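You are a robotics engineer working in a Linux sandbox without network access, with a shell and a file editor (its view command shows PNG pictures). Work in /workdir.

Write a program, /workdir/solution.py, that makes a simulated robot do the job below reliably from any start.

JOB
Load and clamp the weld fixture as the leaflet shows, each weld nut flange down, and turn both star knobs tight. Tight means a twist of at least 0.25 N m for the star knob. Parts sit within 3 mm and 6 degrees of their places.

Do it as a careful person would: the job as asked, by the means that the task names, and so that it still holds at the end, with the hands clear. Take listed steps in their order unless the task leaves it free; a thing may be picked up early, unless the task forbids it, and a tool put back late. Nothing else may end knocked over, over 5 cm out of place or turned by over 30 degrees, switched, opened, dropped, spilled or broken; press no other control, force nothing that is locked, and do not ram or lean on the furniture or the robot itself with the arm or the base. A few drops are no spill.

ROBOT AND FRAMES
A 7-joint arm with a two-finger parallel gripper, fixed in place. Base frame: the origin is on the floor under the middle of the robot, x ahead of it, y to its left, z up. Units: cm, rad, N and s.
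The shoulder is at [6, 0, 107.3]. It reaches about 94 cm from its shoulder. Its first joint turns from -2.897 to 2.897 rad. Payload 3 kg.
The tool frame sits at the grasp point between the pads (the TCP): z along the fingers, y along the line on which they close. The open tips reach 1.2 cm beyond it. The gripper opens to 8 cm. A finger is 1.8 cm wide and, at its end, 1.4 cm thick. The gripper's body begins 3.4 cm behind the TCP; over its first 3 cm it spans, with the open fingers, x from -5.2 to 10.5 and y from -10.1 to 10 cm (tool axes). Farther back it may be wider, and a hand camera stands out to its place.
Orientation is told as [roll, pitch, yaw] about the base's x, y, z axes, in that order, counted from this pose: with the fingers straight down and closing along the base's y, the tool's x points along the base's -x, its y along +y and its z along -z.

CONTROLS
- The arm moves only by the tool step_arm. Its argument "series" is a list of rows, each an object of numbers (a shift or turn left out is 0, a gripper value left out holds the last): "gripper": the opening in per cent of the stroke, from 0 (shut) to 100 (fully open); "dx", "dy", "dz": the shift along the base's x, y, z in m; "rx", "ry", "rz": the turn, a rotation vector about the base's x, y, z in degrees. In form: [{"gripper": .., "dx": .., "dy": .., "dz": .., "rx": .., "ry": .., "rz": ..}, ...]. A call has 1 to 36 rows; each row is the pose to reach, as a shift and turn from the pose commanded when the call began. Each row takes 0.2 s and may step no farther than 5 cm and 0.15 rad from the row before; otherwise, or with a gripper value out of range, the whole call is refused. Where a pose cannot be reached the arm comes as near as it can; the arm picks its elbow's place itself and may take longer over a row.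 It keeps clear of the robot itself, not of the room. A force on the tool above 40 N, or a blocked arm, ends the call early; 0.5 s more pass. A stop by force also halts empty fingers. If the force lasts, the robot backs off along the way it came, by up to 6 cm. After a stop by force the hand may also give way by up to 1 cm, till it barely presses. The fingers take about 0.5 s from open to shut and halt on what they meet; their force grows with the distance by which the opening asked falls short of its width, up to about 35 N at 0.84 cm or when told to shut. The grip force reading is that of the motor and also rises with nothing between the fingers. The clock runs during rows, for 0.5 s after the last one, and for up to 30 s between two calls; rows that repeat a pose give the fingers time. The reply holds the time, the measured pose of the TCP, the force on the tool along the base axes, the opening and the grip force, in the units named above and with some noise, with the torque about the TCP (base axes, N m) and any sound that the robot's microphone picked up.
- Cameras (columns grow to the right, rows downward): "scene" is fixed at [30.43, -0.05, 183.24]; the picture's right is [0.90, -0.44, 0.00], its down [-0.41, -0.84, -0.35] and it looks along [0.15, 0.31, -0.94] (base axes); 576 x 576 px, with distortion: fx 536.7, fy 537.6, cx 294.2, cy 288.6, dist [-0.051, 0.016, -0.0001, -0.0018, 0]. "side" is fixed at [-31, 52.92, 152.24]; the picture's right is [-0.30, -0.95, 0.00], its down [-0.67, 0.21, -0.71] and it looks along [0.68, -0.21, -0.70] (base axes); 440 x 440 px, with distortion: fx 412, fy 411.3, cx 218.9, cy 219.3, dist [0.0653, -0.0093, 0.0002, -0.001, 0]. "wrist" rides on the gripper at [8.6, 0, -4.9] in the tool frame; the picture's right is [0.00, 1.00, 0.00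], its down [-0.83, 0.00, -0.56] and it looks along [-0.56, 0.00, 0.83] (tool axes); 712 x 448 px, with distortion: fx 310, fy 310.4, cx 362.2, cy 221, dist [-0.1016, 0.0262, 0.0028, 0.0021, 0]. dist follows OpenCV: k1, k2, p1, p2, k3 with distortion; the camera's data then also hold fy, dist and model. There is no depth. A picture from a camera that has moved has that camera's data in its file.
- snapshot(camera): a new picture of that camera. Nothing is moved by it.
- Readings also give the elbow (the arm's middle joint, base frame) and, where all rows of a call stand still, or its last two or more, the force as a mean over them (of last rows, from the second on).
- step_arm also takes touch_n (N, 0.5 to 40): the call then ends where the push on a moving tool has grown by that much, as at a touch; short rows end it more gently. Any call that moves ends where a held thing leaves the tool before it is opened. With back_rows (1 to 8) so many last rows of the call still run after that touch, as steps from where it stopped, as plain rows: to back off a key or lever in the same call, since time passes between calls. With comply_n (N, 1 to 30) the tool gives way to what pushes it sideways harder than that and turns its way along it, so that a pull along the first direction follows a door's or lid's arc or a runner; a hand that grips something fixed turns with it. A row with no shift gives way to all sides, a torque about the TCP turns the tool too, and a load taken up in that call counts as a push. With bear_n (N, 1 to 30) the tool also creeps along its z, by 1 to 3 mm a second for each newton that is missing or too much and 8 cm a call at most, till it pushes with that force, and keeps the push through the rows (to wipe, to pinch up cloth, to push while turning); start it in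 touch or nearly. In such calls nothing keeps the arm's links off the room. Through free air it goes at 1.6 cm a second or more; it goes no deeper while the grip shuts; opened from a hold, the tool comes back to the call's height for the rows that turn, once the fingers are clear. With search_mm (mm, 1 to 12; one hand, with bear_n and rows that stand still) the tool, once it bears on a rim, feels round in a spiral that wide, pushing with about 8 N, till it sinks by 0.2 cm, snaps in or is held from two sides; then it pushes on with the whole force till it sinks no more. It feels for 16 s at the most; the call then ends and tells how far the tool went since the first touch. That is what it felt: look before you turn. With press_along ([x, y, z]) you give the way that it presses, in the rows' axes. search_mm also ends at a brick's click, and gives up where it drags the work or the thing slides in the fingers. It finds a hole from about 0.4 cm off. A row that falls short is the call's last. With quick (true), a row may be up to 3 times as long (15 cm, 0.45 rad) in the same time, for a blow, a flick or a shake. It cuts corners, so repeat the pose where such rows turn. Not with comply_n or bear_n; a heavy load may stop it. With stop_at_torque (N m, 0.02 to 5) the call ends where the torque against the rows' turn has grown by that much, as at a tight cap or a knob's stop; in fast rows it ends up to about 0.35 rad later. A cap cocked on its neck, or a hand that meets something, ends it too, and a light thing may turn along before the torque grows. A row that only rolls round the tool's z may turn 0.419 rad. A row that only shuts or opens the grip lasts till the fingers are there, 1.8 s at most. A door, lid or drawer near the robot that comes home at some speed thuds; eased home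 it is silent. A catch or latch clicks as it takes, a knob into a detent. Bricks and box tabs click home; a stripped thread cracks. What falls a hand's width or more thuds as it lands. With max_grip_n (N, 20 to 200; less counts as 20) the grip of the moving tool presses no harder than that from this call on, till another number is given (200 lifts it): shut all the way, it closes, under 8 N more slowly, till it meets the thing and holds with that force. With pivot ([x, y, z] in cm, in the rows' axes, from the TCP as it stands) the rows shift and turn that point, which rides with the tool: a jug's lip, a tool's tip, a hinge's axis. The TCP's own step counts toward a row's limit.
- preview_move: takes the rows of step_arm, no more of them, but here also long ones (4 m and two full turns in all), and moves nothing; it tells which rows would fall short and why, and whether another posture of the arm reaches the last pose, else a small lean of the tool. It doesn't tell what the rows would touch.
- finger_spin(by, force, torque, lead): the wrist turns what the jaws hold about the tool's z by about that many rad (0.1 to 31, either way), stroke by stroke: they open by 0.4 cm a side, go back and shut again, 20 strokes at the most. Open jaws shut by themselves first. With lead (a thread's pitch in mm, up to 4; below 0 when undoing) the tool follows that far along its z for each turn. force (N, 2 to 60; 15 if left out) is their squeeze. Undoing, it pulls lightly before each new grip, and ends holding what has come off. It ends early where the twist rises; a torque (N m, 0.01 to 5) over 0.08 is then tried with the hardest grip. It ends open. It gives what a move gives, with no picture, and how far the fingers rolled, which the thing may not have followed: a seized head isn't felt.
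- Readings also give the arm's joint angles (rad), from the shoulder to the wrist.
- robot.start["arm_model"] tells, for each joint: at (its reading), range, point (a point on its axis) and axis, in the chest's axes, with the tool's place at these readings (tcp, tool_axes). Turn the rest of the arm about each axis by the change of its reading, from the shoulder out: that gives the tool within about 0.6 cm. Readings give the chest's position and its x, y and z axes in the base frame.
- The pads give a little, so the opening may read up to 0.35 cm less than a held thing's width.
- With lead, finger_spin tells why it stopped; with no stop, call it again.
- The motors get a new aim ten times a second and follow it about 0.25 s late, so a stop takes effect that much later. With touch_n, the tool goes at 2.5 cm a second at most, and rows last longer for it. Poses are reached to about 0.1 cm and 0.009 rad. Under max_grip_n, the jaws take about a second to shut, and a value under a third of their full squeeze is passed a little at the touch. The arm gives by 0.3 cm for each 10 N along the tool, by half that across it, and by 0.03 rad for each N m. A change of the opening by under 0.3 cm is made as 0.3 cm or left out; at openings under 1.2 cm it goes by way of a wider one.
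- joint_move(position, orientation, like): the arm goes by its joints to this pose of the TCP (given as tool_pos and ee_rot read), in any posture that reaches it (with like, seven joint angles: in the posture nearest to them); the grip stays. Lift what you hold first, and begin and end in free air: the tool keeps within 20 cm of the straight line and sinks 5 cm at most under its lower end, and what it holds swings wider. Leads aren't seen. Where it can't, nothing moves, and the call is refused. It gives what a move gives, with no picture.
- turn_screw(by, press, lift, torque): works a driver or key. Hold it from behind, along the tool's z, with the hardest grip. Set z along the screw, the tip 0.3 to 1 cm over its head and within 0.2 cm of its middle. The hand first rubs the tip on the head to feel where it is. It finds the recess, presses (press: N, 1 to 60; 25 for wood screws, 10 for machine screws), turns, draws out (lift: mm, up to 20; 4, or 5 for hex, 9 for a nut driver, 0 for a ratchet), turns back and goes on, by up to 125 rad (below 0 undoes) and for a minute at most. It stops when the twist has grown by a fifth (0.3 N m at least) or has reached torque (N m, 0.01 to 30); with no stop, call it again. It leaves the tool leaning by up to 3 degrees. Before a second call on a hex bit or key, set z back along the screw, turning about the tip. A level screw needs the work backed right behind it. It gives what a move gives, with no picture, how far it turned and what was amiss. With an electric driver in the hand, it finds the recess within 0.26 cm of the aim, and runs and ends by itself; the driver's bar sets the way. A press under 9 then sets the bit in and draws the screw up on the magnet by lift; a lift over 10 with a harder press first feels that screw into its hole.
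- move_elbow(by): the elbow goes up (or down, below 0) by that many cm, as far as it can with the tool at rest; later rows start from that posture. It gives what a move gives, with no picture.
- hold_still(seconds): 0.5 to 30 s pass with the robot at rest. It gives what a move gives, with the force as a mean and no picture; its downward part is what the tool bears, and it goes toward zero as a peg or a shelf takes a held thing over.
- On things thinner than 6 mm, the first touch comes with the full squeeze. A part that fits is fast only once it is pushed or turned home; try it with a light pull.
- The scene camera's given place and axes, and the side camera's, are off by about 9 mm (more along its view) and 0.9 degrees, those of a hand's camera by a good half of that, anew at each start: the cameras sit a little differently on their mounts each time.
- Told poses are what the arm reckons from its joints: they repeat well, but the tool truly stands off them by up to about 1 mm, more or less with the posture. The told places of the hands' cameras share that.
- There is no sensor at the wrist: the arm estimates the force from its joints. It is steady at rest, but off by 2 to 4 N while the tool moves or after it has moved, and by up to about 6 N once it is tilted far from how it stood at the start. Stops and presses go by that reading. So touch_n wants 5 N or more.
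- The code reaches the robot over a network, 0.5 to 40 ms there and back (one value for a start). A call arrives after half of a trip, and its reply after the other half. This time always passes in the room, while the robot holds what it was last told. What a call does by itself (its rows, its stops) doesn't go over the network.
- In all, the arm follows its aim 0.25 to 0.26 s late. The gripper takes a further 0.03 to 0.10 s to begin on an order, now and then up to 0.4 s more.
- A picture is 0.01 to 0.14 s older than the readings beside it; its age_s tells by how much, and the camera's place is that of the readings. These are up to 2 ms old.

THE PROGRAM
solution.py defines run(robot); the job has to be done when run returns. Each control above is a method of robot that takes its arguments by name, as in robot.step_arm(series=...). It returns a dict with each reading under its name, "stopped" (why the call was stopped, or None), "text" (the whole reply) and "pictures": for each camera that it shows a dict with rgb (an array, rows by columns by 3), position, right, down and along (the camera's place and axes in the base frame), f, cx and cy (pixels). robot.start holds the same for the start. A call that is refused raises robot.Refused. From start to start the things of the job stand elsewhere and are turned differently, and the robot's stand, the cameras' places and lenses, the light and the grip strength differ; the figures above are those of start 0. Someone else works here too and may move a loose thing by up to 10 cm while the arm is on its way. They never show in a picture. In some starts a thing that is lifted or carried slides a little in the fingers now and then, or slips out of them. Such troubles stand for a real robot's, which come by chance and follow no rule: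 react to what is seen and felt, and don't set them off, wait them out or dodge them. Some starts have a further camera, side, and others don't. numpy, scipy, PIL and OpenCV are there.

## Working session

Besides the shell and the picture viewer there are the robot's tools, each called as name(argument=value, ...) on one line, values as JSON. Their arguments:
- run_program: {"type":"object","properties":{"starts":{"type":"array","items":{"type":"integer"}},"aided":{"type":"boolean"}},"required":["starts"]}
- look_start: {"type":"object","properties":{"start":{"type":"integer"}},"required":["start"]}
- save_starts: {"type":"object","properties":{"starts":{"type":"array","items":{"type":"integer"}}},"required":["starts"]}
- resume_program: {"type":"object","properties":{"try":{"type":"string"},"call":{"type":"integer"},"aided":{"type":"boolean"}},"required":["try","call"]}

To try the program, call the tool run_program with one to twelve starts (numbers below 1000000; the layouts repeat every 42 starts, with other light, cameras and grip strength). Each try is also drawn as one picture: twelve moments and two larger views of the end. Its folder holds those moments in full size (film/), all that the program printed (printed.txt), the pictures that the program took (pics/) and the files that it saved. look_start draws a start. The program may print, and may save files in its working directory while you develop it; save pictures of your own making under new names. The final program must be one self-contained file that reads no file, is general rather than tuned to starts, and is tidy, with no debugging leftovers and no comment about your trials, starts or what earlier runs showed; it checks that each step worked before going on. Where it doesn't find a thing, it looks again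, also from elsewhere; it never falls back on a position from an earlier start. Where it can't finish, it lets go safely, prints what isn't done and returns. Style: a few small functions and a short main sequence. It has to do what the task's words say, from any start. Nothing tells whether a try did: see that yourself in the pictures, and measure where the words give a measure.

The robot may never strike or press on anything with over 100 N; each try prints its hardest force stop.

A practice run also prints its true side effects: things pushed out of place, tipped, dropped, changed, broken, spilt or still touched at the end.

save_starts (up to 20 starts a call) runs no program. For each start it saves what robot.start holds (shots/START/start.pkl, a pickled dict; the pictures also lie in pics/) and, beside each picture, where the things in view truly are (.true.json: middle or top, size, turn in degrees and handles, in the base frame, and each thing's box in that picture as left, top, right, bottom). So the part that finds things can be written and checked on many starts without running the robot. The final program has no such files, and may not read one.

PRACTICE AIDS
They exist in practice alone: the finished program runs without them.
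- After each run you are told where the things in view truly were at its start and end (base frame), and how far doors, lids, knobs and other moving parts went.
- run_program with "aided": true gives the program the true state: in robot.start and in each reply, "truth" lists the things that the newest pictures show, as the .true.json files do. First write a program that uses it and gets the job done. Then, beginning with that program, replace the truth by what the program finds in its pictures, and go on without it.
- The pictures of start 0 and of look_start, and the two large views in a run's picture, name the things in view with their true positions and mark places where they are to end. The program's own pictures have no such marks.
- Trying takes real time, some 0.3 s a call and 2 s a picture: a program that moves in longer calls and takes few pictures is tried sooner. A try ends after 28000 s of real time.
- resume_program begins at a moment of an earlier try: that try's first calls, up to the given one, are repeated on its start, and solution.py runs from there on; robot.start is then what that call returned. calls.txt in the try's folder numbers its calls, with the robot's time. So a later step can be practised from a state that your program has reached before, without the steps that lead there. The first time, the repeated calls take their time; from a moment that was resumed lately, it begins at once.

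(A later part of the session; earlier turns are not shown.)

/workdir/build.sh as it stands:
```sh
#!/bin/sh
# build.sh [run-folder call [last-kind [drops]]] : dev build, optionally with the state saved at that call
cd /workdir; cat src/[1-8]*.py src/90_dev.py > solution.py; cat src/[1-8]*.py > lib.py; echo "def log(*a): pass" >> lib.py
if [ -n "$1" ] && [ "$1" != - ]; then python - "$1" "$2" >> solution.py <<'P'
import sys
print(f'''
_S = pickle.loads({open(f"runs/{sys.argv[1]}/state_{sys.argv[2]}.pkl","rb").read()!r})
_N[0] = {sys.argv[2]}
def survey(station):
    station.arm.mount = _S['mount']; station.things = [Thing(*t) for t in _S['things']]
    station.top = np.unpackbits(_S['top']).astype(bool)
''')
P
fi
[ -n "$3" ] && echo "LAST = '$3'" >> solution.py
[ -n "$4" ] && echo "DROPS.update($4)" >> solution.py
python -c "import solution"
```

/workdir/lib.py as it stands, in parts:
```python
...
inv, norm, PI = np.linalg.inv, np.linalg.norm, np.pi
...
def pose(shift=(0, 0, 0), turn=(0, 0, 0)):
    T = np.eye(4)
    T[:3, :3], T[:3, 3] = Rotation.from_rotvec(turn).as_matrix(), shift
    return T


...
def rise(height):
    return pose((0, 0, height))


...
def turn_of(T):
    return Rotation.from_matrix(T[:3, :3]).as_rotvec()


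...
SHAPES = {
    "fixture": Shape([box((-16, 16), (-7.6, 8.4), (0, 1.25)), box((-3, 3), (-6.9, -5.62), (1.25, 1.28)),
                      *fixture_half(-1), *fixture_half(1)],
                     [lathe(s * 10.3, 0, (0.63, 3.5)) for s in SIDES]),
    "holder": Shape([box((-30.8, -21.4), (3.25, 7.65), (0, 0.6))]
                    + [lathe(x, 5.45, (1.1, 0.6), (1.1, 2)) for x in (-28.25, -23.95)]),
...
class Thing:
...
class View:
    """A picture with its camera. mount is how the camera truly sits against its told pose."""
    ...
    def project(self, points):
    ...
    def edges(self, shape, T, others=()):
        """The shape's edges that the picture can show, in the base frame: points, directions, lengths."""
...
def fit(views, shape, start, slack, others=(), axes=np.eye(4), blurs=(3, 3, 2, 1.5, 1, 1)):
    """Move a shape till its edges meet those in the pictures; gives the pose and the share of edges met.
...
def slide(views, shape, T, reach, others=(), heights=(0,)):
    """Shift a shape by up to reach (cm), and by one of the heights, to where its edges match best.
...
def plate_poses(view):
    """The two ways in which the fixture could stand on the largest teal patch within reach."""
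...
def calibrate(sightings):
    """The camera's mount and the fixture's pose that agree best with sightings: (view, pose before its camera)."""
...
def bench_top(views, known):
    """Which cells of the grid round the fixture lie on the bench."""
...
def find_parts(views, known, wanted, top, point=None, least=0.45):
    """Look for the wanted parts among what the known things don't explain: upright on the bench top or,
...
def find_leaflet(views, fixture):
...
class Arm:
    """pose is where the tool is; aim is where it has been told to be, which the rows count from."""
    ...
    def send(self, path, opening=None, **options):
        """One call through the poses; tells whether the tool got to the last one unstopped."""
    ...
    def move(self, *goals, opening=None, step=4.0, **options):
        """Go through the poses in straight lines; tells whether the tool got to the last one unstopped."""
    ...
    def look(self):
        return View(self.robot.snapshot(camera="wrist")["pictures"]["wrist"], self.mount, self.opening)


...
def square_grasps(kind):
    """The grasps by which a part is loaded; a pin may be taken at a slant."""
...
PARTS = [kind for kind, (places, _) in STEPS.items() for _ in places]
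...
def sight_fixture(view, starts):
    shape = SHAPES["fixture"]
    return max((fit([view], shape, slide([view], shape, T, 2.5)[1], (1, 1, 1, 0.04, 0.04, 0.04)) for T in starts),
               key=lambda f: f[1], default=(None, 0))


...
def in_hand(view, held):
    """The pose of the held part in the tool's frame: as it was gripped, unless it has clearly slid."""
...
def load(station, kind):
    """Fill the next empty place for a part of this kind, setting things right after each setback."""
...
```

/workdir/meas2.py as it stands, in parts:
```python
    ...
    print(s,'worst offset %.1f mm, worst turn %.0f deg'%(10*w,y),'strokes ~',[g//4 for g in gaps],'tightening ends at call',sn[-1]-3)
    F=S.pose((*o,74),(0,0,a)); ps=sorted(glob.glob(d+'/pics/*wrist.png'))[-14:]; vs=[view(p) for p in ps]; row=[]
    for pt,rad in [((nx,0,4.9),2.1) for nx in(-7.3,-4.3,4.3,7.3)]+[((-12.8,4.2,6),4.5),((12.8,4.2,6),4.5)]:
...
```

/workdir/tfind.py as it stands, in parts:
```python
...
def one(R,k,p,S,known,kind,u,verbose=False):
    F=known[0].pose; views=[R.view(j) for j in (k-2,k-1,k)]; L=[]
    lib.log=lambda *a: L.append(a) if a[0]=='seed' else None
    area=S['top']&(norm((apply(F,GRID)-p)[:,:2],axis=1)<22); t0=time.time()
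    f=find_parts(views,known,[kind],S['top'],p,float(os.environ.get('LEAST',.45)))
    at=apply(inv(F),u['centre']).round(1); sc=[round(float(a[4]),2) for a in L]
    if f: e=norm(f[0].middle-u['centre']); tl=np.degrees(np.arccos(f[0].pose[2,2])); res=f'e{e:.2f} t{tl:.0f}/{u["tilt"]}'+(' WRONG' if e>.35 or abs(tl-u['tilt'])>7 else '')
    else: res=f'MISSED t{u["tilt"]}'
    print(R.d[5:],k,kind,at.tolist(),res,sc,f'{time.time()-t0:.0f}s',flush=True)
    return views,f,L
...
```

View /workdir/v/f334.png

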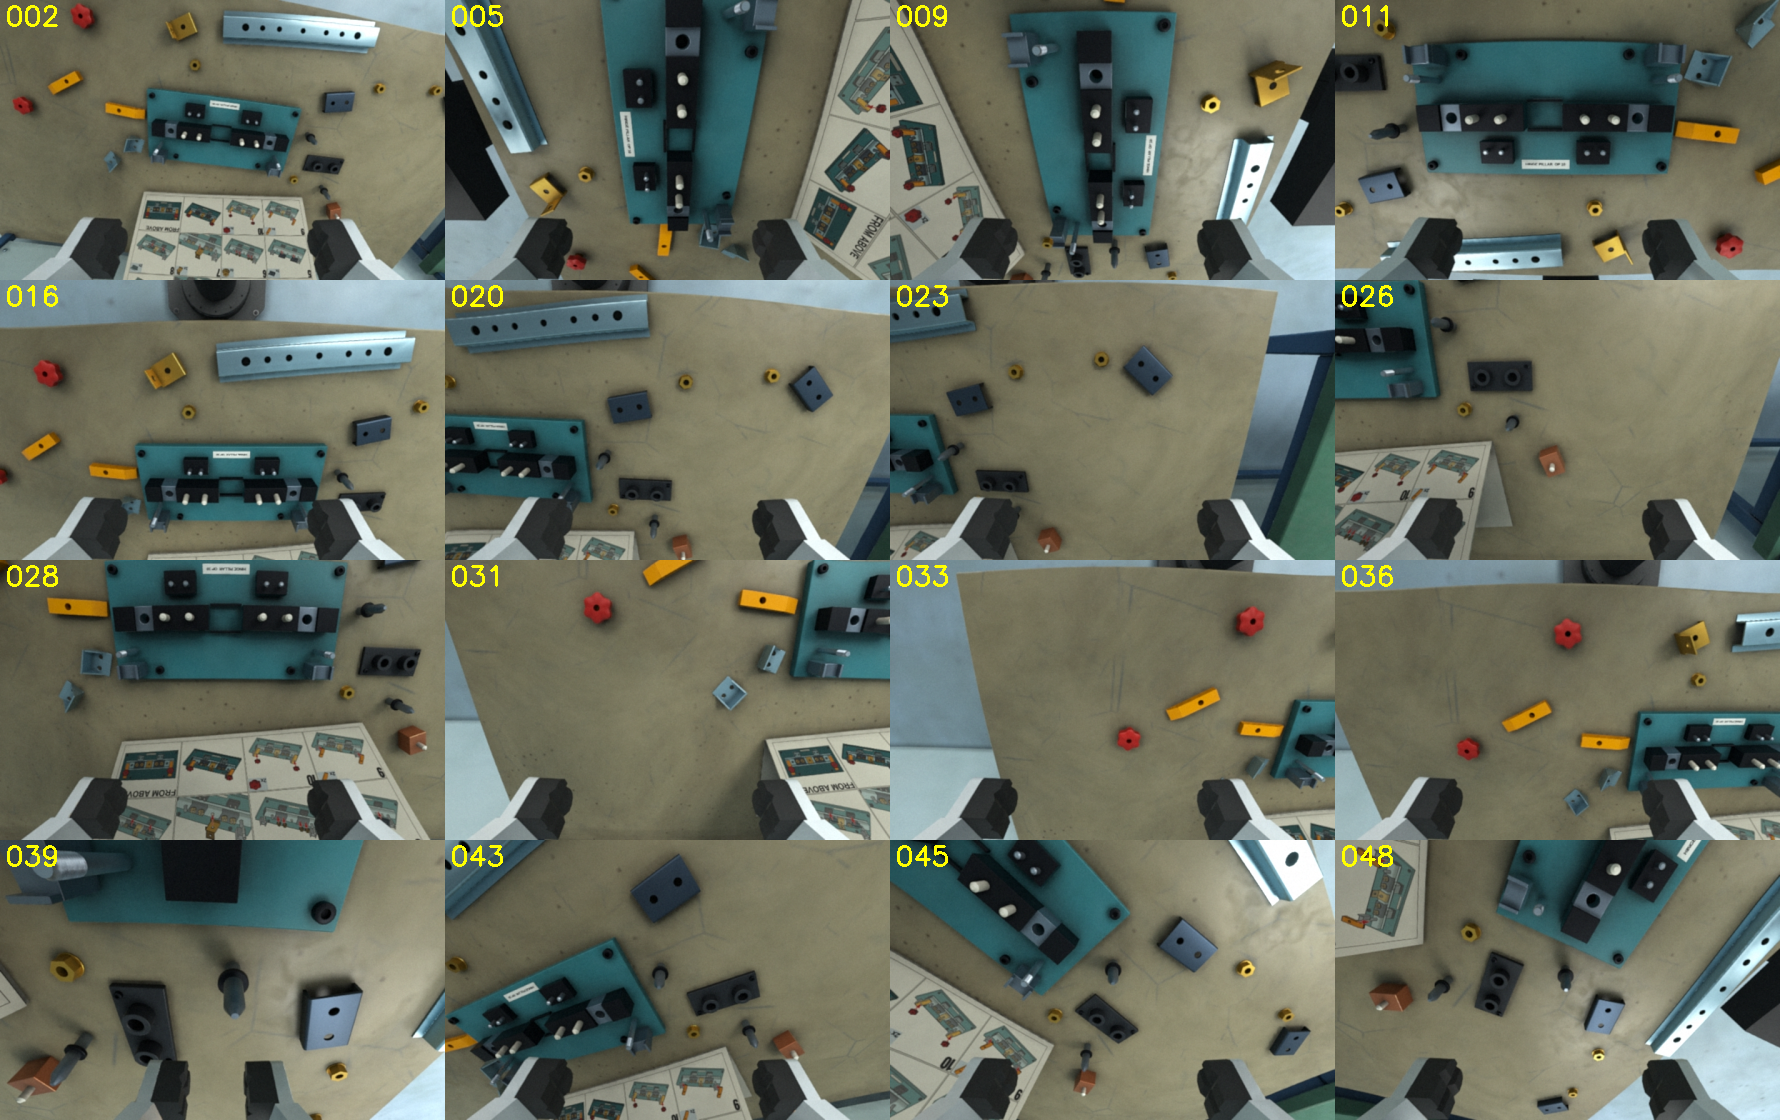

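```bash
cd /workdir && ./build.sh >/dev/null; cp final_c.py solution.py; cat > t334.py <<'E'
import sys,glob,json,time,cv2,numpy as np,lib
from lib import *
def _f(x):
    if isinstance(x,(float,np.floating)): return f'{x:.2f}'
    if isinstance(x,np.ndarray): return '['+' '.join(f'{v:.2f}' for v in x.ravel())+']'
    return str(x)
lib.log=lambda *a: print(f'{time.time()-t0:.0f}s',*map(_f,a),flush=True)
def pic(p):
    j=json.load(open(p[:-3]+'json')); j['rgb']=cv2.imread(p)[...,::-1].copy(); return j
d=sys.argv[1]; ps=sorted(glob.glob(d+'/pics/*wrist.png'))[1:]
t0=time.time()
views=[View(pic(p),opening=8) for p in ps[:12]]
v=views[0]; shape=SHAPES['fixture']
for T in plate_poses(v):
    m,T2=slide([v],shape,T,2.5); T3,s=fit([v],shape,T2,(1,1,1,.04,.04,.04))
    print('start',_f(T[:3,3]),np.degrees(turn_of(T)[2]).round(1),'slide',_f(m),_f(T2[:3,3]),'fit',_f(T3[:3,3]),_f(np.degrees(turn_of(T3))),s)
T,score=sight_fixture(v,plate_poses(v)); sightings=[(v,inv(v.camera)@T)]
mount,F=calibrate(sightings)
for w in views[1:]:
    w.camera=w.told@mount
    T,s=sight_fixture(w,[F]); print('sight',_f(s),_f(T[:3,3]),_f(np.degrees(turn_of(T))))
    if s>.5:
        sightings.append((w,inv(w.camera)@T)); mount,F=calibrate(sightings)
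print('mount',_f(mount[:3,3]),_f(np.degrees(turn_of(mount))),'F',_f(F[:3,3]),np.degrees(turn_of(F)[2]))
for w in views: w.camera=w.told@mount
things=[Thing('fixture',F,False),Thing('holder',F,False)]; things.append(find_leaflet(views,things[0]))
print('leaflet',_f((inv(F)@things[2].pose)[:3,3]))
ims=[]
for w in views[:6]:
    im=w.rgb[...,::-1].copy()
    for t in things:
        for u in w.project(w.edges(t.shape,t.pose)[0]).round().astype(int): cv2.circle(im,tuple(map(int,u)),0,(0,255,255),-1)
    ims.append(im)
cv2.imwrite('v/o334.png',np.vstack([np.hstack(ims[i:i+2]) for i in (0,2,4)]))
if len(sys.argv)>2:
    top=bench_top(views,things); f=find_parts(views,things,PARTS,top); print([t.kind for t in f])
E
timeout 100 python t334.py runs/048_start334 x 2>&1 | head -70
```

```text
start [52.94 4.28 74.00] 89.5 slide 71.80 [52.44 4.88 74.00] fit [52.95 5.05 73.39] [-3.24 -4.69 89.81] 0.28717042544445914
start [52.14 4.29 74.00] -90.5 slide 94.11 [52.14 4.79 74.00] fit [51.81 4.59 75.00] [3.34 -0.92 -89.87] 0.5125706802479271
sight 0.26 [50.72 5.18 74.18] [3.16 1.27 -90.31]
sight 0.38 [52.50 3.87 74.46] [-0.70 -0.36 -90.76]
sight 0.26 [52.32 4.80 74.09] [-1.80 2.29 -89.92]
sight 0.72 [49.93 3.71 74.77] [-2.41 0.43 -90.47]
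sight 0.63 [56.29 4.82 74.86] [-2.13 0.38 -87.72]
sight 0.65 [52.29 4.04 74.19] [-0.94 0.97 -89.77]
sight 0.69 [51.70 4.17 74.69] [-1.11 1.12 -90.02]
sight 0.69 [51.63 4.85 74.46] [-0.21 0.43 -89.96]
sight 0.74 [52.00 5.70 74.00] [-0.29 -0.03 -89.91]
sight 0.72 [52.21 5.83 73.89] [-0.06 -0.56 -90.24]
sight 0.72 [52.18 5.76 74.09] [0.21 -0.04 -89.94]
mount [1.02 0.70 2.05] [0.75 0.30 -0.35] F [52.28 5.63 74.01] -89.97245637386149
leaflet [-2.79 18.02 0.28]
12s seed steel [-11.45 -21.87 0.60] pillar 0.77 [30.34 17.62 75.10] 0.59
16s seed steel [-23.74 -10.16 0.60] doubler 0.46 [42.06 29.29 74.81] 0.31
17s seed steel [-51.80 -14.40 0.60] doubler 0.76 [37.65 57.30 74.70] 0.07
20s seed steel [19.79 5.95 0.60] cleat 0.50 [58.25 -13.84 75.30] 0.02
24s seed steel [25.92 11.12 0.60] cleat 0.68 [63.43 -20.22 75.27] 0.01
25s seed brass [9.69 -20.11 0.60] bracket 0.29 [32.74 -3.86 75.89] 0.03
27s seed brass [21.43 -2.16 0.60] strap 0.53 [50.22 -15.49 74.67] 0.07
29s seed brass [34.25 -6.92 0.60] strap 0.86 [45.58 -28.88 74.67] 0.12
30s seed brass [-31.93 -14.47 0.60] nut 0.74 [37.86 37.55 74.63] 0.05
31s seed brass [-44.80 -16.20 0.60] nut 0.69 [36.12 50.54 74.57] 0.04
32s seed brass [-19.76 10.48 0.60] nut 0.64 [62.89 25.34 74.59] 0.00
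33s seed brass [7.20 -13.40 0.60] nut 0.30 [38.84 -2.55 74.53] 0.01
34s seed brass [8.32 -21.12 0.60] bracket 0.30 [32.74 -3.87 75.89] 0.04
35s seed brass [11.60 -19.60 0.60] bracket 0.50 [32.69 -3.78 75.96] 0.17
36s seed copper [-33.71 19.87 0.60] block 0.66 [71.46 39.36 76.07] 0.36
36s seed red [45.16 -0.76 0.60] knob 0.82 [51.35 -39.11 75.10] 0.03
36s seed red [28.00 -19.80 0.60] knob 0.83 [32.61 -22.34 75.08] 0.06
42s seed steel [-19.60 -1.80 1.80] pin 0.45 [50.50 25.08 76.57] 0.05
48s seed steel [-28.00 12.00 1.80] pin 0.66 [64.36 33.46 76.56] 0.09
48s seed brass [7.07 -13.33 1.80] nut 0.30 [38.84 -2.59 74.52] 0.02
49s seed brass [9.79 -20.56 3.20] nut 0.03 [31.90 -4.23 74.50] 0.00
49s seed brass [6.80 -13.00 3.20] nut 0.30 [38.84 -2.59 74.51] 0.01
['pillar', 'doubler', 'doubler', 'cleat', 'cleat', 'strap', 'strap', 'nut', 'nut', 'nut', 'bracket', 'block', 'knob', 'knob', 'pin', 'pin']
```

View /workdir/v/o334.png

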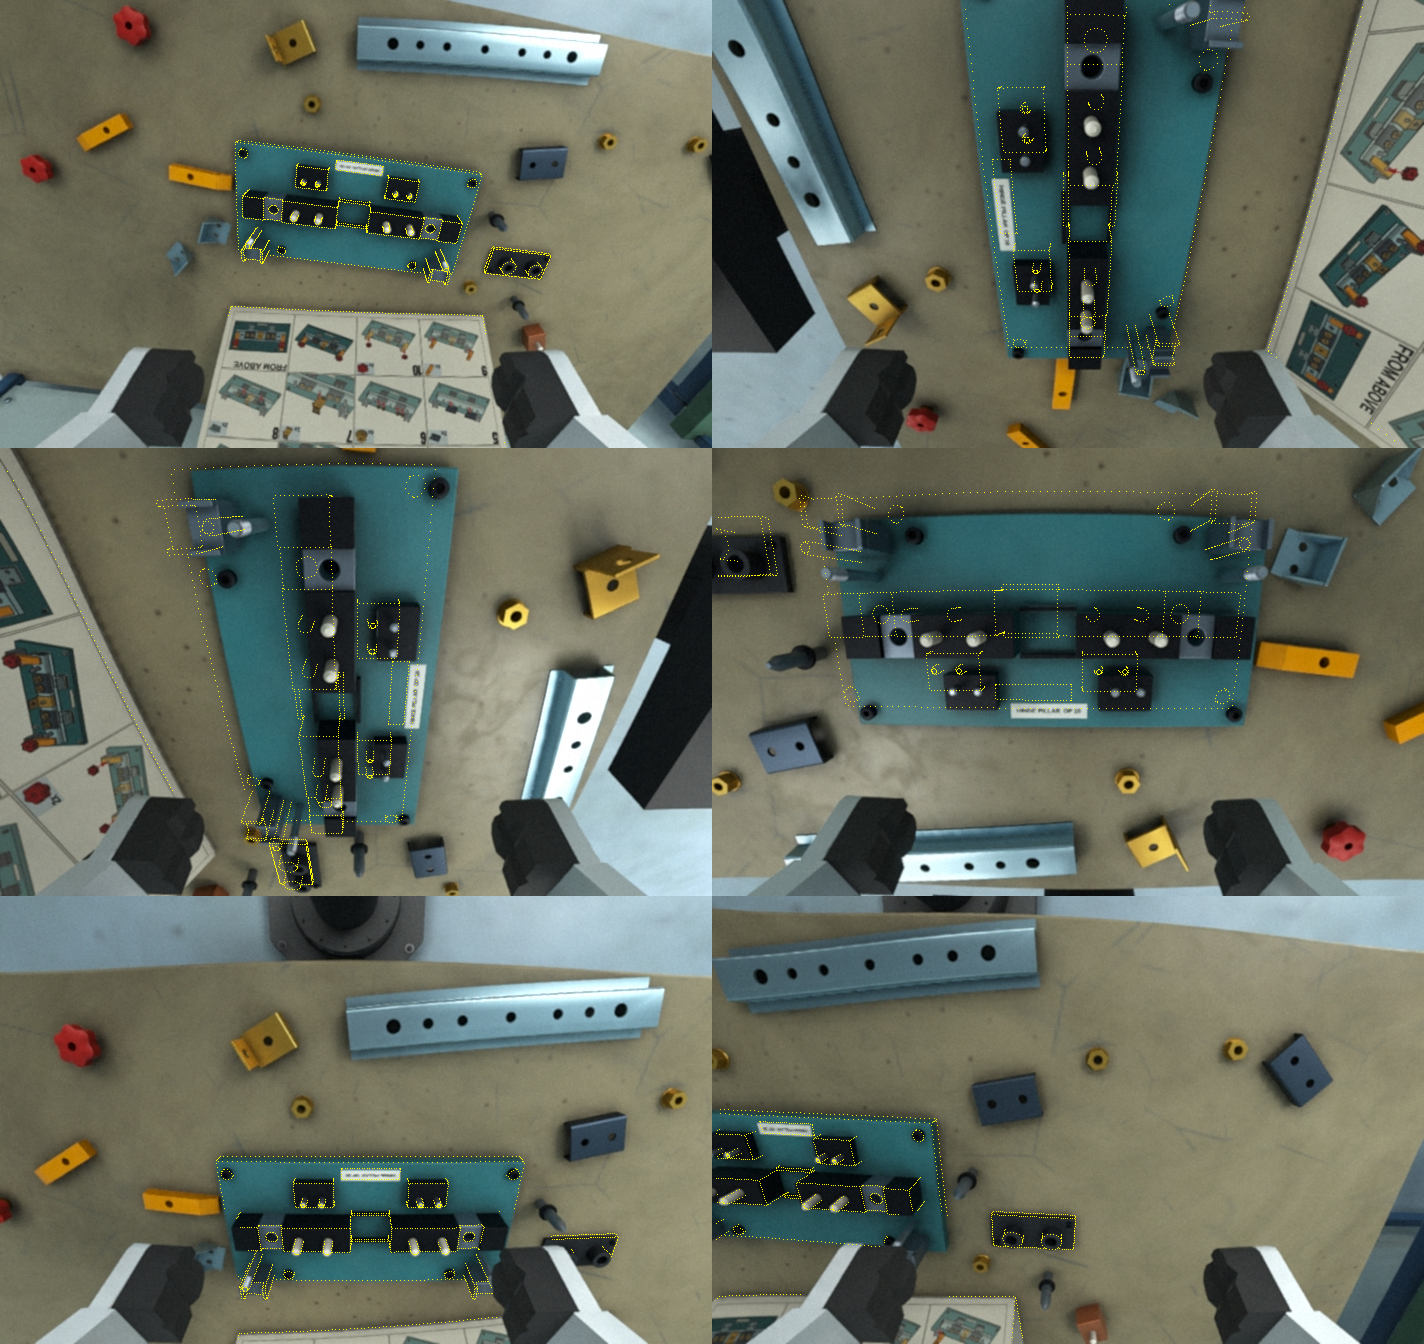

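```bash
cd /workdir && cp lib.py solution.py && cat >> solution.py <<'E'
def run(robot):
    arm = Arm(robot)
    def show(tag):
        r = arm.reply
        print(tag, r['t'], np.round(r['tool_pos'],2), np.round(r['ee_rot'],3), 'q', r['joint angles'], 'el', r['elbow'], 'F', r['wrist_force'], r.get('ft_torque'), r['gripper_width'], r['stopped'], flush=True)
    print([(j['range']) for j in robot.start['arm_model']['joints']] if 'arm_model' in robot.start and 'joints' in robot.start['arm_model'] else list(robot.start))
    show('start')
    print(robot.start['text'])
    H = arm.pose
    arm.move(rise(-1) @ H, step=0.25, touch_n=7); show('down1')
    arm.move(rise(-7) @ H, step=0.25, touch_n=7); show('down')
    arm.send([arm.aim] * 3, bear_n=10, search_mm=4); show('search')
    arm.look()
    arm.move(H); show('up')
E
cat > tcal.py <<'E'
"""the survey's calibration on the saved pictures of many runs"""
import sys,glob,json,time,cv2,numpy as np,lib
from lib import *
def pic(p):
    j=json.load(open(p[:-3]+'json')); j['rgb']=cv2.imread(p)[...,::-1].copy(); return j
for a in sys.argv[1:]:
  for d in sorted(glob.glob(f'runs/{a}*')):
    ps=sorted(glob.glob(d+'/pics/*wrist.png'))[1:13]
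    views=[View(pic(p),opening=8) for p in ps]; v=views[0]; t0=time.time()
    T,score=sight_fixture(v,plate_poses(v)); sightings=[(v,inv(v.camera)@T)]; sc=[score]
    mount,F=calibrate(sightings)
    for w in views[1:]:
        w.camera=w.told@mount
        T,s=sight_fixture(w,[F]); sc.append(s)
        if s>.5:
            sightings.append((w,inv(w.camera)@T)); mount,F=calibrate(sightings)
    print(d[5:],' '.join(f'{s:.2f}' for s in sc),mount[:3,3].round(2),np.degrees(turn_of(mount)).round(2),F[:3,3].round(2),f'{time.time()-t0:.0f}s',flush=True)
E
OMP_NUM_THREADS=1 nohup python tcal.py 048 046 041 039 037 > cal_old.txt 2>&1 &
```

```text
(no output)
```

resume_program(try="runs/048_start370", call=202)

```text
start 370: the program ran to its end; ended at 458 s after 5 calls; force stops 0; side effects: wf cleat1 is still touched; picture: runs/049_start370/film.png
truly, at the start (base frame, cm): backing block middle [13.5, 66.2, 76.0], turned 2.0 degrees; hinge pillar middle [27.0, 37.3, 74.9], turned 132.0 degrees; door stay bracket middle [58.8, 8.2, 75.9], turned -42.0 degrees; pilot pin middle [37.0, 70.9, 76.5], turned 150.0 degrees; hinge doubler middle [9.8, 41.3, 74.7], turned -119.0 degrees; angle cleat middle [61.8, 16.3, 75.2], turned -74.0 degrees; clamp strap middle [72.9, 20.3, 74.6], turned 171.0 degrees; pilot pin middle [36.4, 77.9, 76.5], turned 128.0 degrees; hinge doubler middle [9.5, 58.4, 74.7], turned -78.0 degrees; angle cleat middle [53.6, 18.4, 75.2], turned -30.0 degrees; clamp strap middle [31.2, 21.5, 74.6], turned -149.0 degrees; weld nut middle [4.8, 47.5, 74.5], turned 100.0 degrees; weld nut middle [20.6, 65.7, 74.5], turned -154.0 degrees; weld nut middle [23.6, 70.5, 74.5], turned 42.0 degrees; weld nut middle [20.2, 31.6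, 74.5], turned -169.0 degrees; star knob middle [48.5, 14.6, 75.0], turned 68.0 degrees
truly, at the end (base frame, cm): backing block middle [40.0, 39.9, 77.4], turned -45.0 degrees; hinge pillar middle [40.0, 40.0, 77.2], turned 135.0 degrees; door stay bracket middle [40.0, 40.0, 79.0], turned -45.0 degrees; pilot pin middle [32.7, 47.2, 78.3], turned 105.0 degrees; hinge doubler middle [35.8, 44.1, 77.8], turned 135.0 degrees; angle cleat middle [61.8, 16.3, 75.2], turned -74.0 degrees; clamp strap middle [72.9, 20.3, 74.6], turned 171.0 degrees; pilot pin middle [47.2, 32.7, 78.3], turned 66.0 degrees; hinge doubler middle [44.1, 35.8, 77.8], turned -45.0 degrees; angle cleat middle [33.1, 41.3, 83.5], turned -45.0 degrees; clamp strap middle [31.2, 21.5, 74.6], turned -149.0 degrees; weld nut middle [43.0, 36.9, 79.0], turned 75.0 degrees; weld nut middle [45.1, 34.7, 79.0], turned 135.0 degrees; weld nut middle [36.9, 42.9, 79.0], turned 75.0 degrees; weld nut middle [34.8, 45.1, 79.0], turned -165.0 degrees; star knob middle [48.5, 14.6, 75.0], turned 68.0 degrees
['stopped', 'text', 't', 'tool_pos', 'ee_rot', 'wrist_force', 'ft_torque', 'gripper_width', 'gripper_force', 'joint angles', 'elbow', 'chest position', 'chest axes', 'taken', 'pictures', 'arm_model']
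start 444.0 [32.58 40.89 83.7 ] [-0.002  0.005  0.787] q [1.122, 0.267, -0.119, 2.436, 0.072, 0.447, 0.157] el [13.9, 14.21, 135.61] F [0.0, 1.1, 2.3] [-0.06, 0.04, -0.09] 3.59 None
taken
down1 445.6 [32.58 40.89 82.73] [-0.002  0.005  0.787] q [1.119, 0.291, -0.113, 2.433, 0.077, 0.424, 0.152] el [14.19, 14.79, 135.19] F [2.3, -0.9, 1.7] [0.13, 0.36, -0.09] 3.59 None
down 450.6 [32.6  40.93 77.95] [0.    0.    0.787] q [1.089, 0.424, -0.079, 2.409, 0.106, 0.311, 0.129] el [16.1, 17.89, 132.71] F [1.5, 0.6, 2.9] [-0.03, 0.16, 0.02] 3.59 stopped in row 22: the force on the tool changed by as much as was asked; the commanded pose now lies on the row's line, as far along as the tool got
search 456.6 [32.57 40.77 77.96] [ 0.003 -0.003  0.792] q [1.077, 0.422, -0.068, 2.416, 0.105, 0.302, 0.122] el [16.2, 17.69, 132.8] F [0.2, 1.3, 1.1] [-0.1, 0.16, -0.04] 3.59 stopped in row 3: it sank and bears again, or is held from two sides; the commanded pose is now the measured one
up 457.5 [32.64 40.84 83.68] [-0.002  0.002  0.784] q [1.098, 0.265, -0.098, 2.438, 0.059, 0.443, 0.168] el [14.08, 14.11, 135.6] F [0.7, 0.9, -1.2] [-0.02, 0.17, -0.12] 3.59 None
```

```bash
cd /workdir && cp final_c.py solution.py; cat cal_old.txt
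```

```text
048_start331 0.77 0.81 0.82 0.77 0.81 0.70 0.74 0.81 0.78 0.81 0.79 0.80 [-0.18 -0.14 -0.54] [ 0.12  0.14 -0.35] [47.02 40.07 74.01] 2s
048_start332 0.83 0.83 0.86 0.81 0.83 0.77 0.77 0.87 0.83 0.85 0.84 0.85 [ 0.15  0.06 -0.16] [-0.01  0.3  -0.16] [43.44 36.41 74.  ] 2s
048_start333 0.75 0.83 0.83 0.79 0.84 0.77 0.78 0.85 0.80 0.85 0.85 0.86 [-0.25  0.18  0.11] [-0.62  0.33  0.34] [40.07 39.91 74.  ] 2s
048_start334 0.51 0.26 0.38 0.26 0.72 0.63 0.65 0.69 0.69 0.74 0.72 0.72 [1.02 0.7  2.05] [ 0.75  0.3  -0.35] [52.28  5.63 74.01] 2s
048_start340 0.83 0.86 0.85 0.81 0.83 0.79 0.80 0.85 0.84 0.90 0.86 0.85 [-0.12 -0.04 -0.21] [-0.25 -0.38 -0.12] [ 6.154e+01 -2.000e-02  7.401e+01] 2s
048_start345 0.79 0.80 0.84 0.77 0.78 0.73 0.77 0.84 0.78 0.83 0.83 0.82 [ 0.45  0.07 -0.17] [ 0.12  0.37 -0.49] [50.6  43.43 74.  ] 2s
048_start350 0.67 0.73 0.78 0.72 0.71 0.63 0.65 0.74 0.72 0.78 0.74 0.72 [ 0.61 -0.2   0.29] [ 0.1  -0.12  0.44] [51.61 -9.97 74.  ] 2s
048_start356 0.82 0.84 0.86 0.80 0.81 0.76 0.80 0.84 0.81 0.84 0.82 0.84 [-0.46 -0.49 -0.06] [-0.05 -0.15 -0.11] [47.13 47.1  74.02] 2s
048_start365 0.68 0.74 0.74 0.68 0.71 0.69 0.69 0.73 0.69 0.72 0.70 0.70 [-0.24  0.33  0.48] [ 0.05 -0.27 -0.21] [56.55 -5.03 74.01] 2s
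048_start370 0.75 0.80 0.83 0.76 0.77 0.69 0.72 0.80 0.77 0.83 0.81 0.81 [-0.    0.3   0.55] [-0.08 -0.5  -0.3 ] [39.98 40.07 74.01] 2s
046_start318 0.85 0.86 0.86 0.85 0.85 0.82 0.85 0.88 0.83 0.83 0.88 0.88 [-0.38 -0.82 -0.5 ] [-0.07  0.4  -0.37] [61.17 25.87 74.  ] 2s
046_start320 0.88 0.84 0.85 0.84 0.86 0.88 0.86 0.86 0.81 0.86 0.87 0.87 [ 0.05 -0.76 -0.16] [-0.1   0.11  0.62] [ 56.58 -10.01  74.02] 2s
046_start322 0.75 0.79 0.79 0.77 0.78 0.70 0.67 0.80 0.76 0.82 0.80 0.80 [0.04 0.09 0.71] [-0.34  0.15 -0.75] [47.09 46.99 74.01] 2s
046_start324 0.75 0.79 0.78 0.75 0.76 0.72 0.76 0.80 0.74 0.78 0.81 0.81 [-0.5  -0.2   0.23] [-0.54 -0.13  0.11] [57.69 36.35 74.02] 2s
046_start325 0.80 0.86 0.83 0.81 0.81 0.76 0.74 0.82 0.82 0.85 0.83 0.87 [-0.41 -0.27 -0.95] [ 0.25 -0.13  0.62] [51.53  5.03 74.  ] 2s
046_start327 0.75 0.80 0.81 0.77 0.80 0.76 0.78 0.79 0.76 0.80 0.78 0.80 [-0.12 -0.48  0.24] [ 0.05  0.47 -0.08] [56.57 19.93 74.  ] 2s
046_start328 0.67 0.75 0.80 0.73 0.73 0.66 0.69 0.77 0.75 0.79 0.78 0.76 [ 0.5   0.03 -0.11] [ 0.37 -0.37  0.48] [39.94 39.93 74.  ] 2s
046_start329 0.73 0.75 0.76 0.73 0.74 0.71 0.75 0.77 0.73 0.77 0.74 0.73 [-0.08 -0.36  0.22] [ 0.05  0.18 -0.41] [54.17 47.05 74.03] 2s
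041_start297 0.75 0.75 0.77 0.74 0.70 0.73 0.74 0.80 0.74 0.77 0.76 0.73 [ 0.32 -0.67 -1.17] [ 0.3  -0.08 -0.19] [43.53 43.45 74.  ] 2s
041_start300 0.79 0.81 0.81 0.75 0.78 0.77 0.79 0.82 0.77 0.81 0.82 0.80 [ 0.22 -0.03 -0.73] [-0.84  0.46 -0.13] [50.55 29.35 74.  ] 2s
041_start302 0.82 0.82 0.81 0.80 0.84 0.80 0.78 0.84 0.79 0.83 0.83 0.85 [ 0.04 -0.29  0.3 ] [-0.31  0.01  0.35] [39.78 47.12 74.02] 2s
041_start305 0.74 0.79 0.84 0.78 0.75 0.72 0.73 0.86 0.78 0.84 0.81 0.79 [ 0.4   0.48 -0.24] [-0.03  0.07 -0.2 ] [32.87 47.06 74.  ] 2s
041_start307 0.88 0.86 0.86 0.83 0.90 0.82 0.85 0.89 0.82 0.89 0.83 0.90 [0.22 0.16 0.37] [0.6  0.34 0.09] [66.49  0.   74.01] 2s
041_start309 0.60 0.66 0.70 0.63 0.63 0.56 0.51 0.62 0.65 0.68 0.68 0.64 [ 0.3 -0.1  0.2] [-0.44 -0.08 -0.55] [50.56 29.34 74.02] 2s
041_start311 0.67 0.70 0.71 0.67 0.67 0.67 0.70 0.71 0.68 0.70 0.71 0.64 [ 0.39  0.02 -0.19] [0.09 0.23 0.13] [36.43 43.44 73.99] 2s
041_start313 0.68 0.71 0.75 0.69 0.68 0.64 0.61 0.70 0.71 0.75 0.77 0.76 [-0.06  0.02 -0.57] [-0.52  0.42 -0.3 ] [39.95 39.87 73.99] 2s
041_start315 0.83 0.82 0.83 0.82 0.86 0.82 0.82 0.86 0.79 0.83 0.84 0.84 [-0.24 -0.23  0.88] [-0.2   0.12  0.08] [50.48 43.48 74.02] 2s
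041_start316 0.69 0.72 0.75 0.71 0.69 0.69 0.71 0.74 0.73 0.75 0.75 0.71 [-0.07 -0.19 -1.27] [-0.13  0.69 -0.64] [39.94 39.95 73.99] 2s
039_start253 0.75 0.76 0.76 0.73 0.72 0.69 0.74 0.81 0.74 0.79 0.79 0.77 [-0.16 -0.02 -1.04] [-0.14 -0.05 -0.21] [66.58 -0.11 74.01] 2s
039_start254 0.76 0.80 0.83 0.76 0.80 0.77 0.75 0.79 0.78 0.83 0.79 0.84 [-0.08 -0.49  1.05] [ 0.16 -0.53 -0.07] [43.5  36.4  74.02] 2s
039_start256 0.64 0.68 0.69 0.66 0.65 0.59 0.57 0.68 0.69 0.72 0.69 0.67 [-0.22 -0.31  0.03] [-0.5  -0.82  0.29] [ 6.147e+01 -1.000e-02  7.400e+01] 2s
039_start259 0.78 0.76 0.83 0.78 0.82 0.73 0.78 0.84 0.78 0.83 0.83 0.84 [0.3  0.32 0.27] [ 0.37  0.55 -0.16] [66.51  4.99 74.02] 2s
039_start262 0.86 0.86 0.86 0.80 0.87 0.81 0.83 0.85 0.84 0.87 0.86 0.88 [-0.03  0.16 -0.13] [-0.03 -0.07  0.48] [ 61.48 -10.    74.  ] 1s
039_start264 0.71 0.77 0.78 0.74 0.76 0.70 0.69 0.78 0.73 0.78 0.75 0.77 [-0.27 -0.09  0.81] [ 0.24 -0.5  -0.07] [50.61 36.41 74.01] 2s
039_start268 0.84 0.84 0.86 0.82 0.85 0.83 0.81 0.87 0.83 0.88 0.87 0.87 [ 0.15 -0.11 -0.33] [0.14 0.55 0.14] [39.88 39.99 74.  ] 1s
039_start272 0.82 0.85 0.87 0.81 0.88 0.81 0.84 0.87 0.84 0.86 0.86 0.86 [-0.32  0.27  0.52] [0.1  0.82 0.26] [47.09 47.01 74.02] 2s
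039_start277 0.86 0.84 0.83 0.82 0.86 0.81 0.81 0.89 0.80 0.85 0.82 0.84 [-0.02  0.4   0.48] [-0.01  0.43  0.31] [50.5  43.48 74.01] 2s
039_start281 0.69 0.73 0.75 0.70 0.72 0.71 0.72 0.75 0.70 0.74 0.74 0.71 [ 0.18 -0.26 -0.14] [-0.47 -0.18  0.04] [56.43 -4.97 74.  ] 2s
037_start210 0.76 0.73 0.75 0.71 0.75 0.69 0.72 0.74 0.73 0.76 0.74 0.76 [-0.14  0.21  0.18] [-0.8  -0.18  0.41] [50.52 36.47 74.01] 2s
037_start215 0.70 0.73 0.74 0.71 0.71 0.67 0.67 0.73 0.70 0.74 0.75 0.75 [-0.47 -0.36  0.46] [ 0.01 -0.19 -0.72] [57.67 36.46 74.01] 2s
037_start219 0.66 0.72 0.75 0.67 0.66 0.63 0.70 0.73 0.70 0.70 0.71 0.71 [-0.6  -0.05 -0.15] [ 0.28 -0.09  0.35] [50.53 43.57 74.01] 2s
037_start224 0.80 0.83 0.87 0.79 0.80 0.73 0.78 0.83 0.82 0.87 0.85 0.86 [-0.61 -0.14 -0.11] [-0.58  0.04 -0.39] [ 51.46 -10.04  74.02] 2s
037_start228 0.69 0.76 0.75 0.71 0.65 0.64 0.66 0.73 0.73 0.78 0.75 0.74 [-0.68  0.2  -0.3 ] [-0.1   0.14 -0.15] [36.5  43.52 74.  ] 2s
037_start233 0.66 0.55 0.72 0.67 0.68 0.61 0.69 0.71 0.68 0.72 0.72 0.66 [0.27 0.55 0.21] [0.05 0.11 0.09] [54.11 32.86 74.05] 2s
037_start237 0.77 0.80 0.78 0.76 0.74 0.72 0.74 0.80 0.75 0.81 0.78 0.76 [-0.54  0.32 -0.22] [-0.34 -0.35 -0.16] [47.08 32.89 74.  ] 2s
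037_start242 0.80 0.83 0.85 0.81 0.85 0.75 0.75 0.84 0.82 0.83 0.80 0.81 [-0.05  0.73  0.93] [-0.19  0.09 -0.18] [50.64 36.37 74.01] 2s
037_start246 0.74 0.72 0.77 0.71 0.73 0.67 0.66 0.76 0.73 0.77 0.77 0.77 [0.48 0.06 0.07] [-0.35 -0.03 -0.2 ] [47.08 39.84 74.  ] 2s
037_start251 0.70 0.75 0.77 0.73 0.77 0.72 0.76 0.78 0.72 0.76 0.75 0.78 [ 0.19 -0.26  0.9 ] [ 0.18 -0.38 -0.68] [43.53 43.59 74.02] 2s
```

```bash
cd /workdir && cat > t370.py <<'E'
import sys,glob,json,time,cv2,numpy as np,lib
from lib import *
def _f(x):
    if isinstance(x,(float,np.floating)): return f'{x:.2f}'
    if isinstance(x,np.ndarray): return '['+' '.join(f'{v:.2f}' for v in x.ravel())+']'
    return str(x)
lib.log=lambda *a: print(*map(_f,a),flush=True)
def pic(p):
    j=json.load(open(p[:-3]+'json')); j['rgb']=cv2.imread(p)[...,::-1].copy(); return j
mount=pose((0,.3,.55),np.radians((-.08,-.5,-.3)))
gs=list(square_grasps('cleat')); ims=[]
for n in (232,238,244):
    v=View(pic(f'runs/048_start370/pics/{n}_wrist.png'),mount,3.59)
    if n==232:
        g=max(gs,key=lambda g: fit([v],SHAPES['cleat'],v.tool@g.held,(0.035, 0.1, 0.035, 0.002, 0.002, 0.002),axes=v.tool,blurs=(5,3,2,1.5,1.5))[1])
        held=Thing('cleat',g.held)
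    H0=held.pose; held.pose=in_hand(v,held); print(n,'tip',np.degrees(turn_of(held.pose@inv(g.held))))
    row=[]
    for H in (g.held,held.pose):
        im=cv2.resize(v.rgb[...,::-1],None,fx=2,fy=2,interpolation=cv2.INTER_CUBIC)
        for u in (2*v.project(v.edges(held.shape,v.tool@H)[0])+.5).round().astype(int): cv2.circle(im,tuple(map(int,u)),1,(0,255,255),-1)
        row.append(im[560:,480:1000])
    ims.append(np.hstack(row))
cv2.imwrite('v/o370.png',np.vstack(ims))
E
python t370.py; cat tin.py; grep -h -c inhand runs/0[34]*/log.txt | tr '\n' ' '
```

```text
inhand [0.01 0.03 0.03] 0.67 [0.06 0.02 -0.20] -7.08 0.73 [-0.77 0.00 0.30]
232 tip [-0.00357419 -0.02072342  0.00189213]
inhand [0.03 0.03 0.05] 0.60 [0.26 0.02 0.52] 11.02 0.64 [-0.77 0.03 0.33]
238 tip [-0.01023713 -0.04116705  0.00599223]
inhand [0.00 -0.06 0.01] 0.18 [-0.65 0.00 -0.19] -12.02 0.59 [-0.74 0.06 0.38]
244 tip [-2.45739324e-02 -1.20591697e+01  9.64448752e-03]
import sys,re
from lib import *
from dev import *
from rep import NAME,num
for name in sys.argv[1:]:
  R=Run(name)
  for l in R.log:
    w=l.split()
    if w[1]=='=====': kind=w[2]
    if w[1]=='inhand' and num(l)[-1]>0.2:
        k=int(w[0].split('/')[1]); r=R.reply(k); T=pose(r['tool_pos'],Rotation.from_euler('xyz',r['ee_rot']).as_rotvec())@DOWN
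        t=min((t for t in R.truth(k) if t['name']==NAME[kind]),key=lambda t:norm(t['centre']-T[:3,3]))
        print(name[-2:],k,kind,num(l)[:3],num(l)[4],'truth',apply(inv(T),t['centre']).round(2),t['tilt'])
1 13 13 1 4 17 2 2 2 17 17 17 17 17 17 17 17 17 17 17 0 17 17 17 17 17 16 17 17 18 17 17 17 17 17 17 17 
```

View /workdir/v/o370.png

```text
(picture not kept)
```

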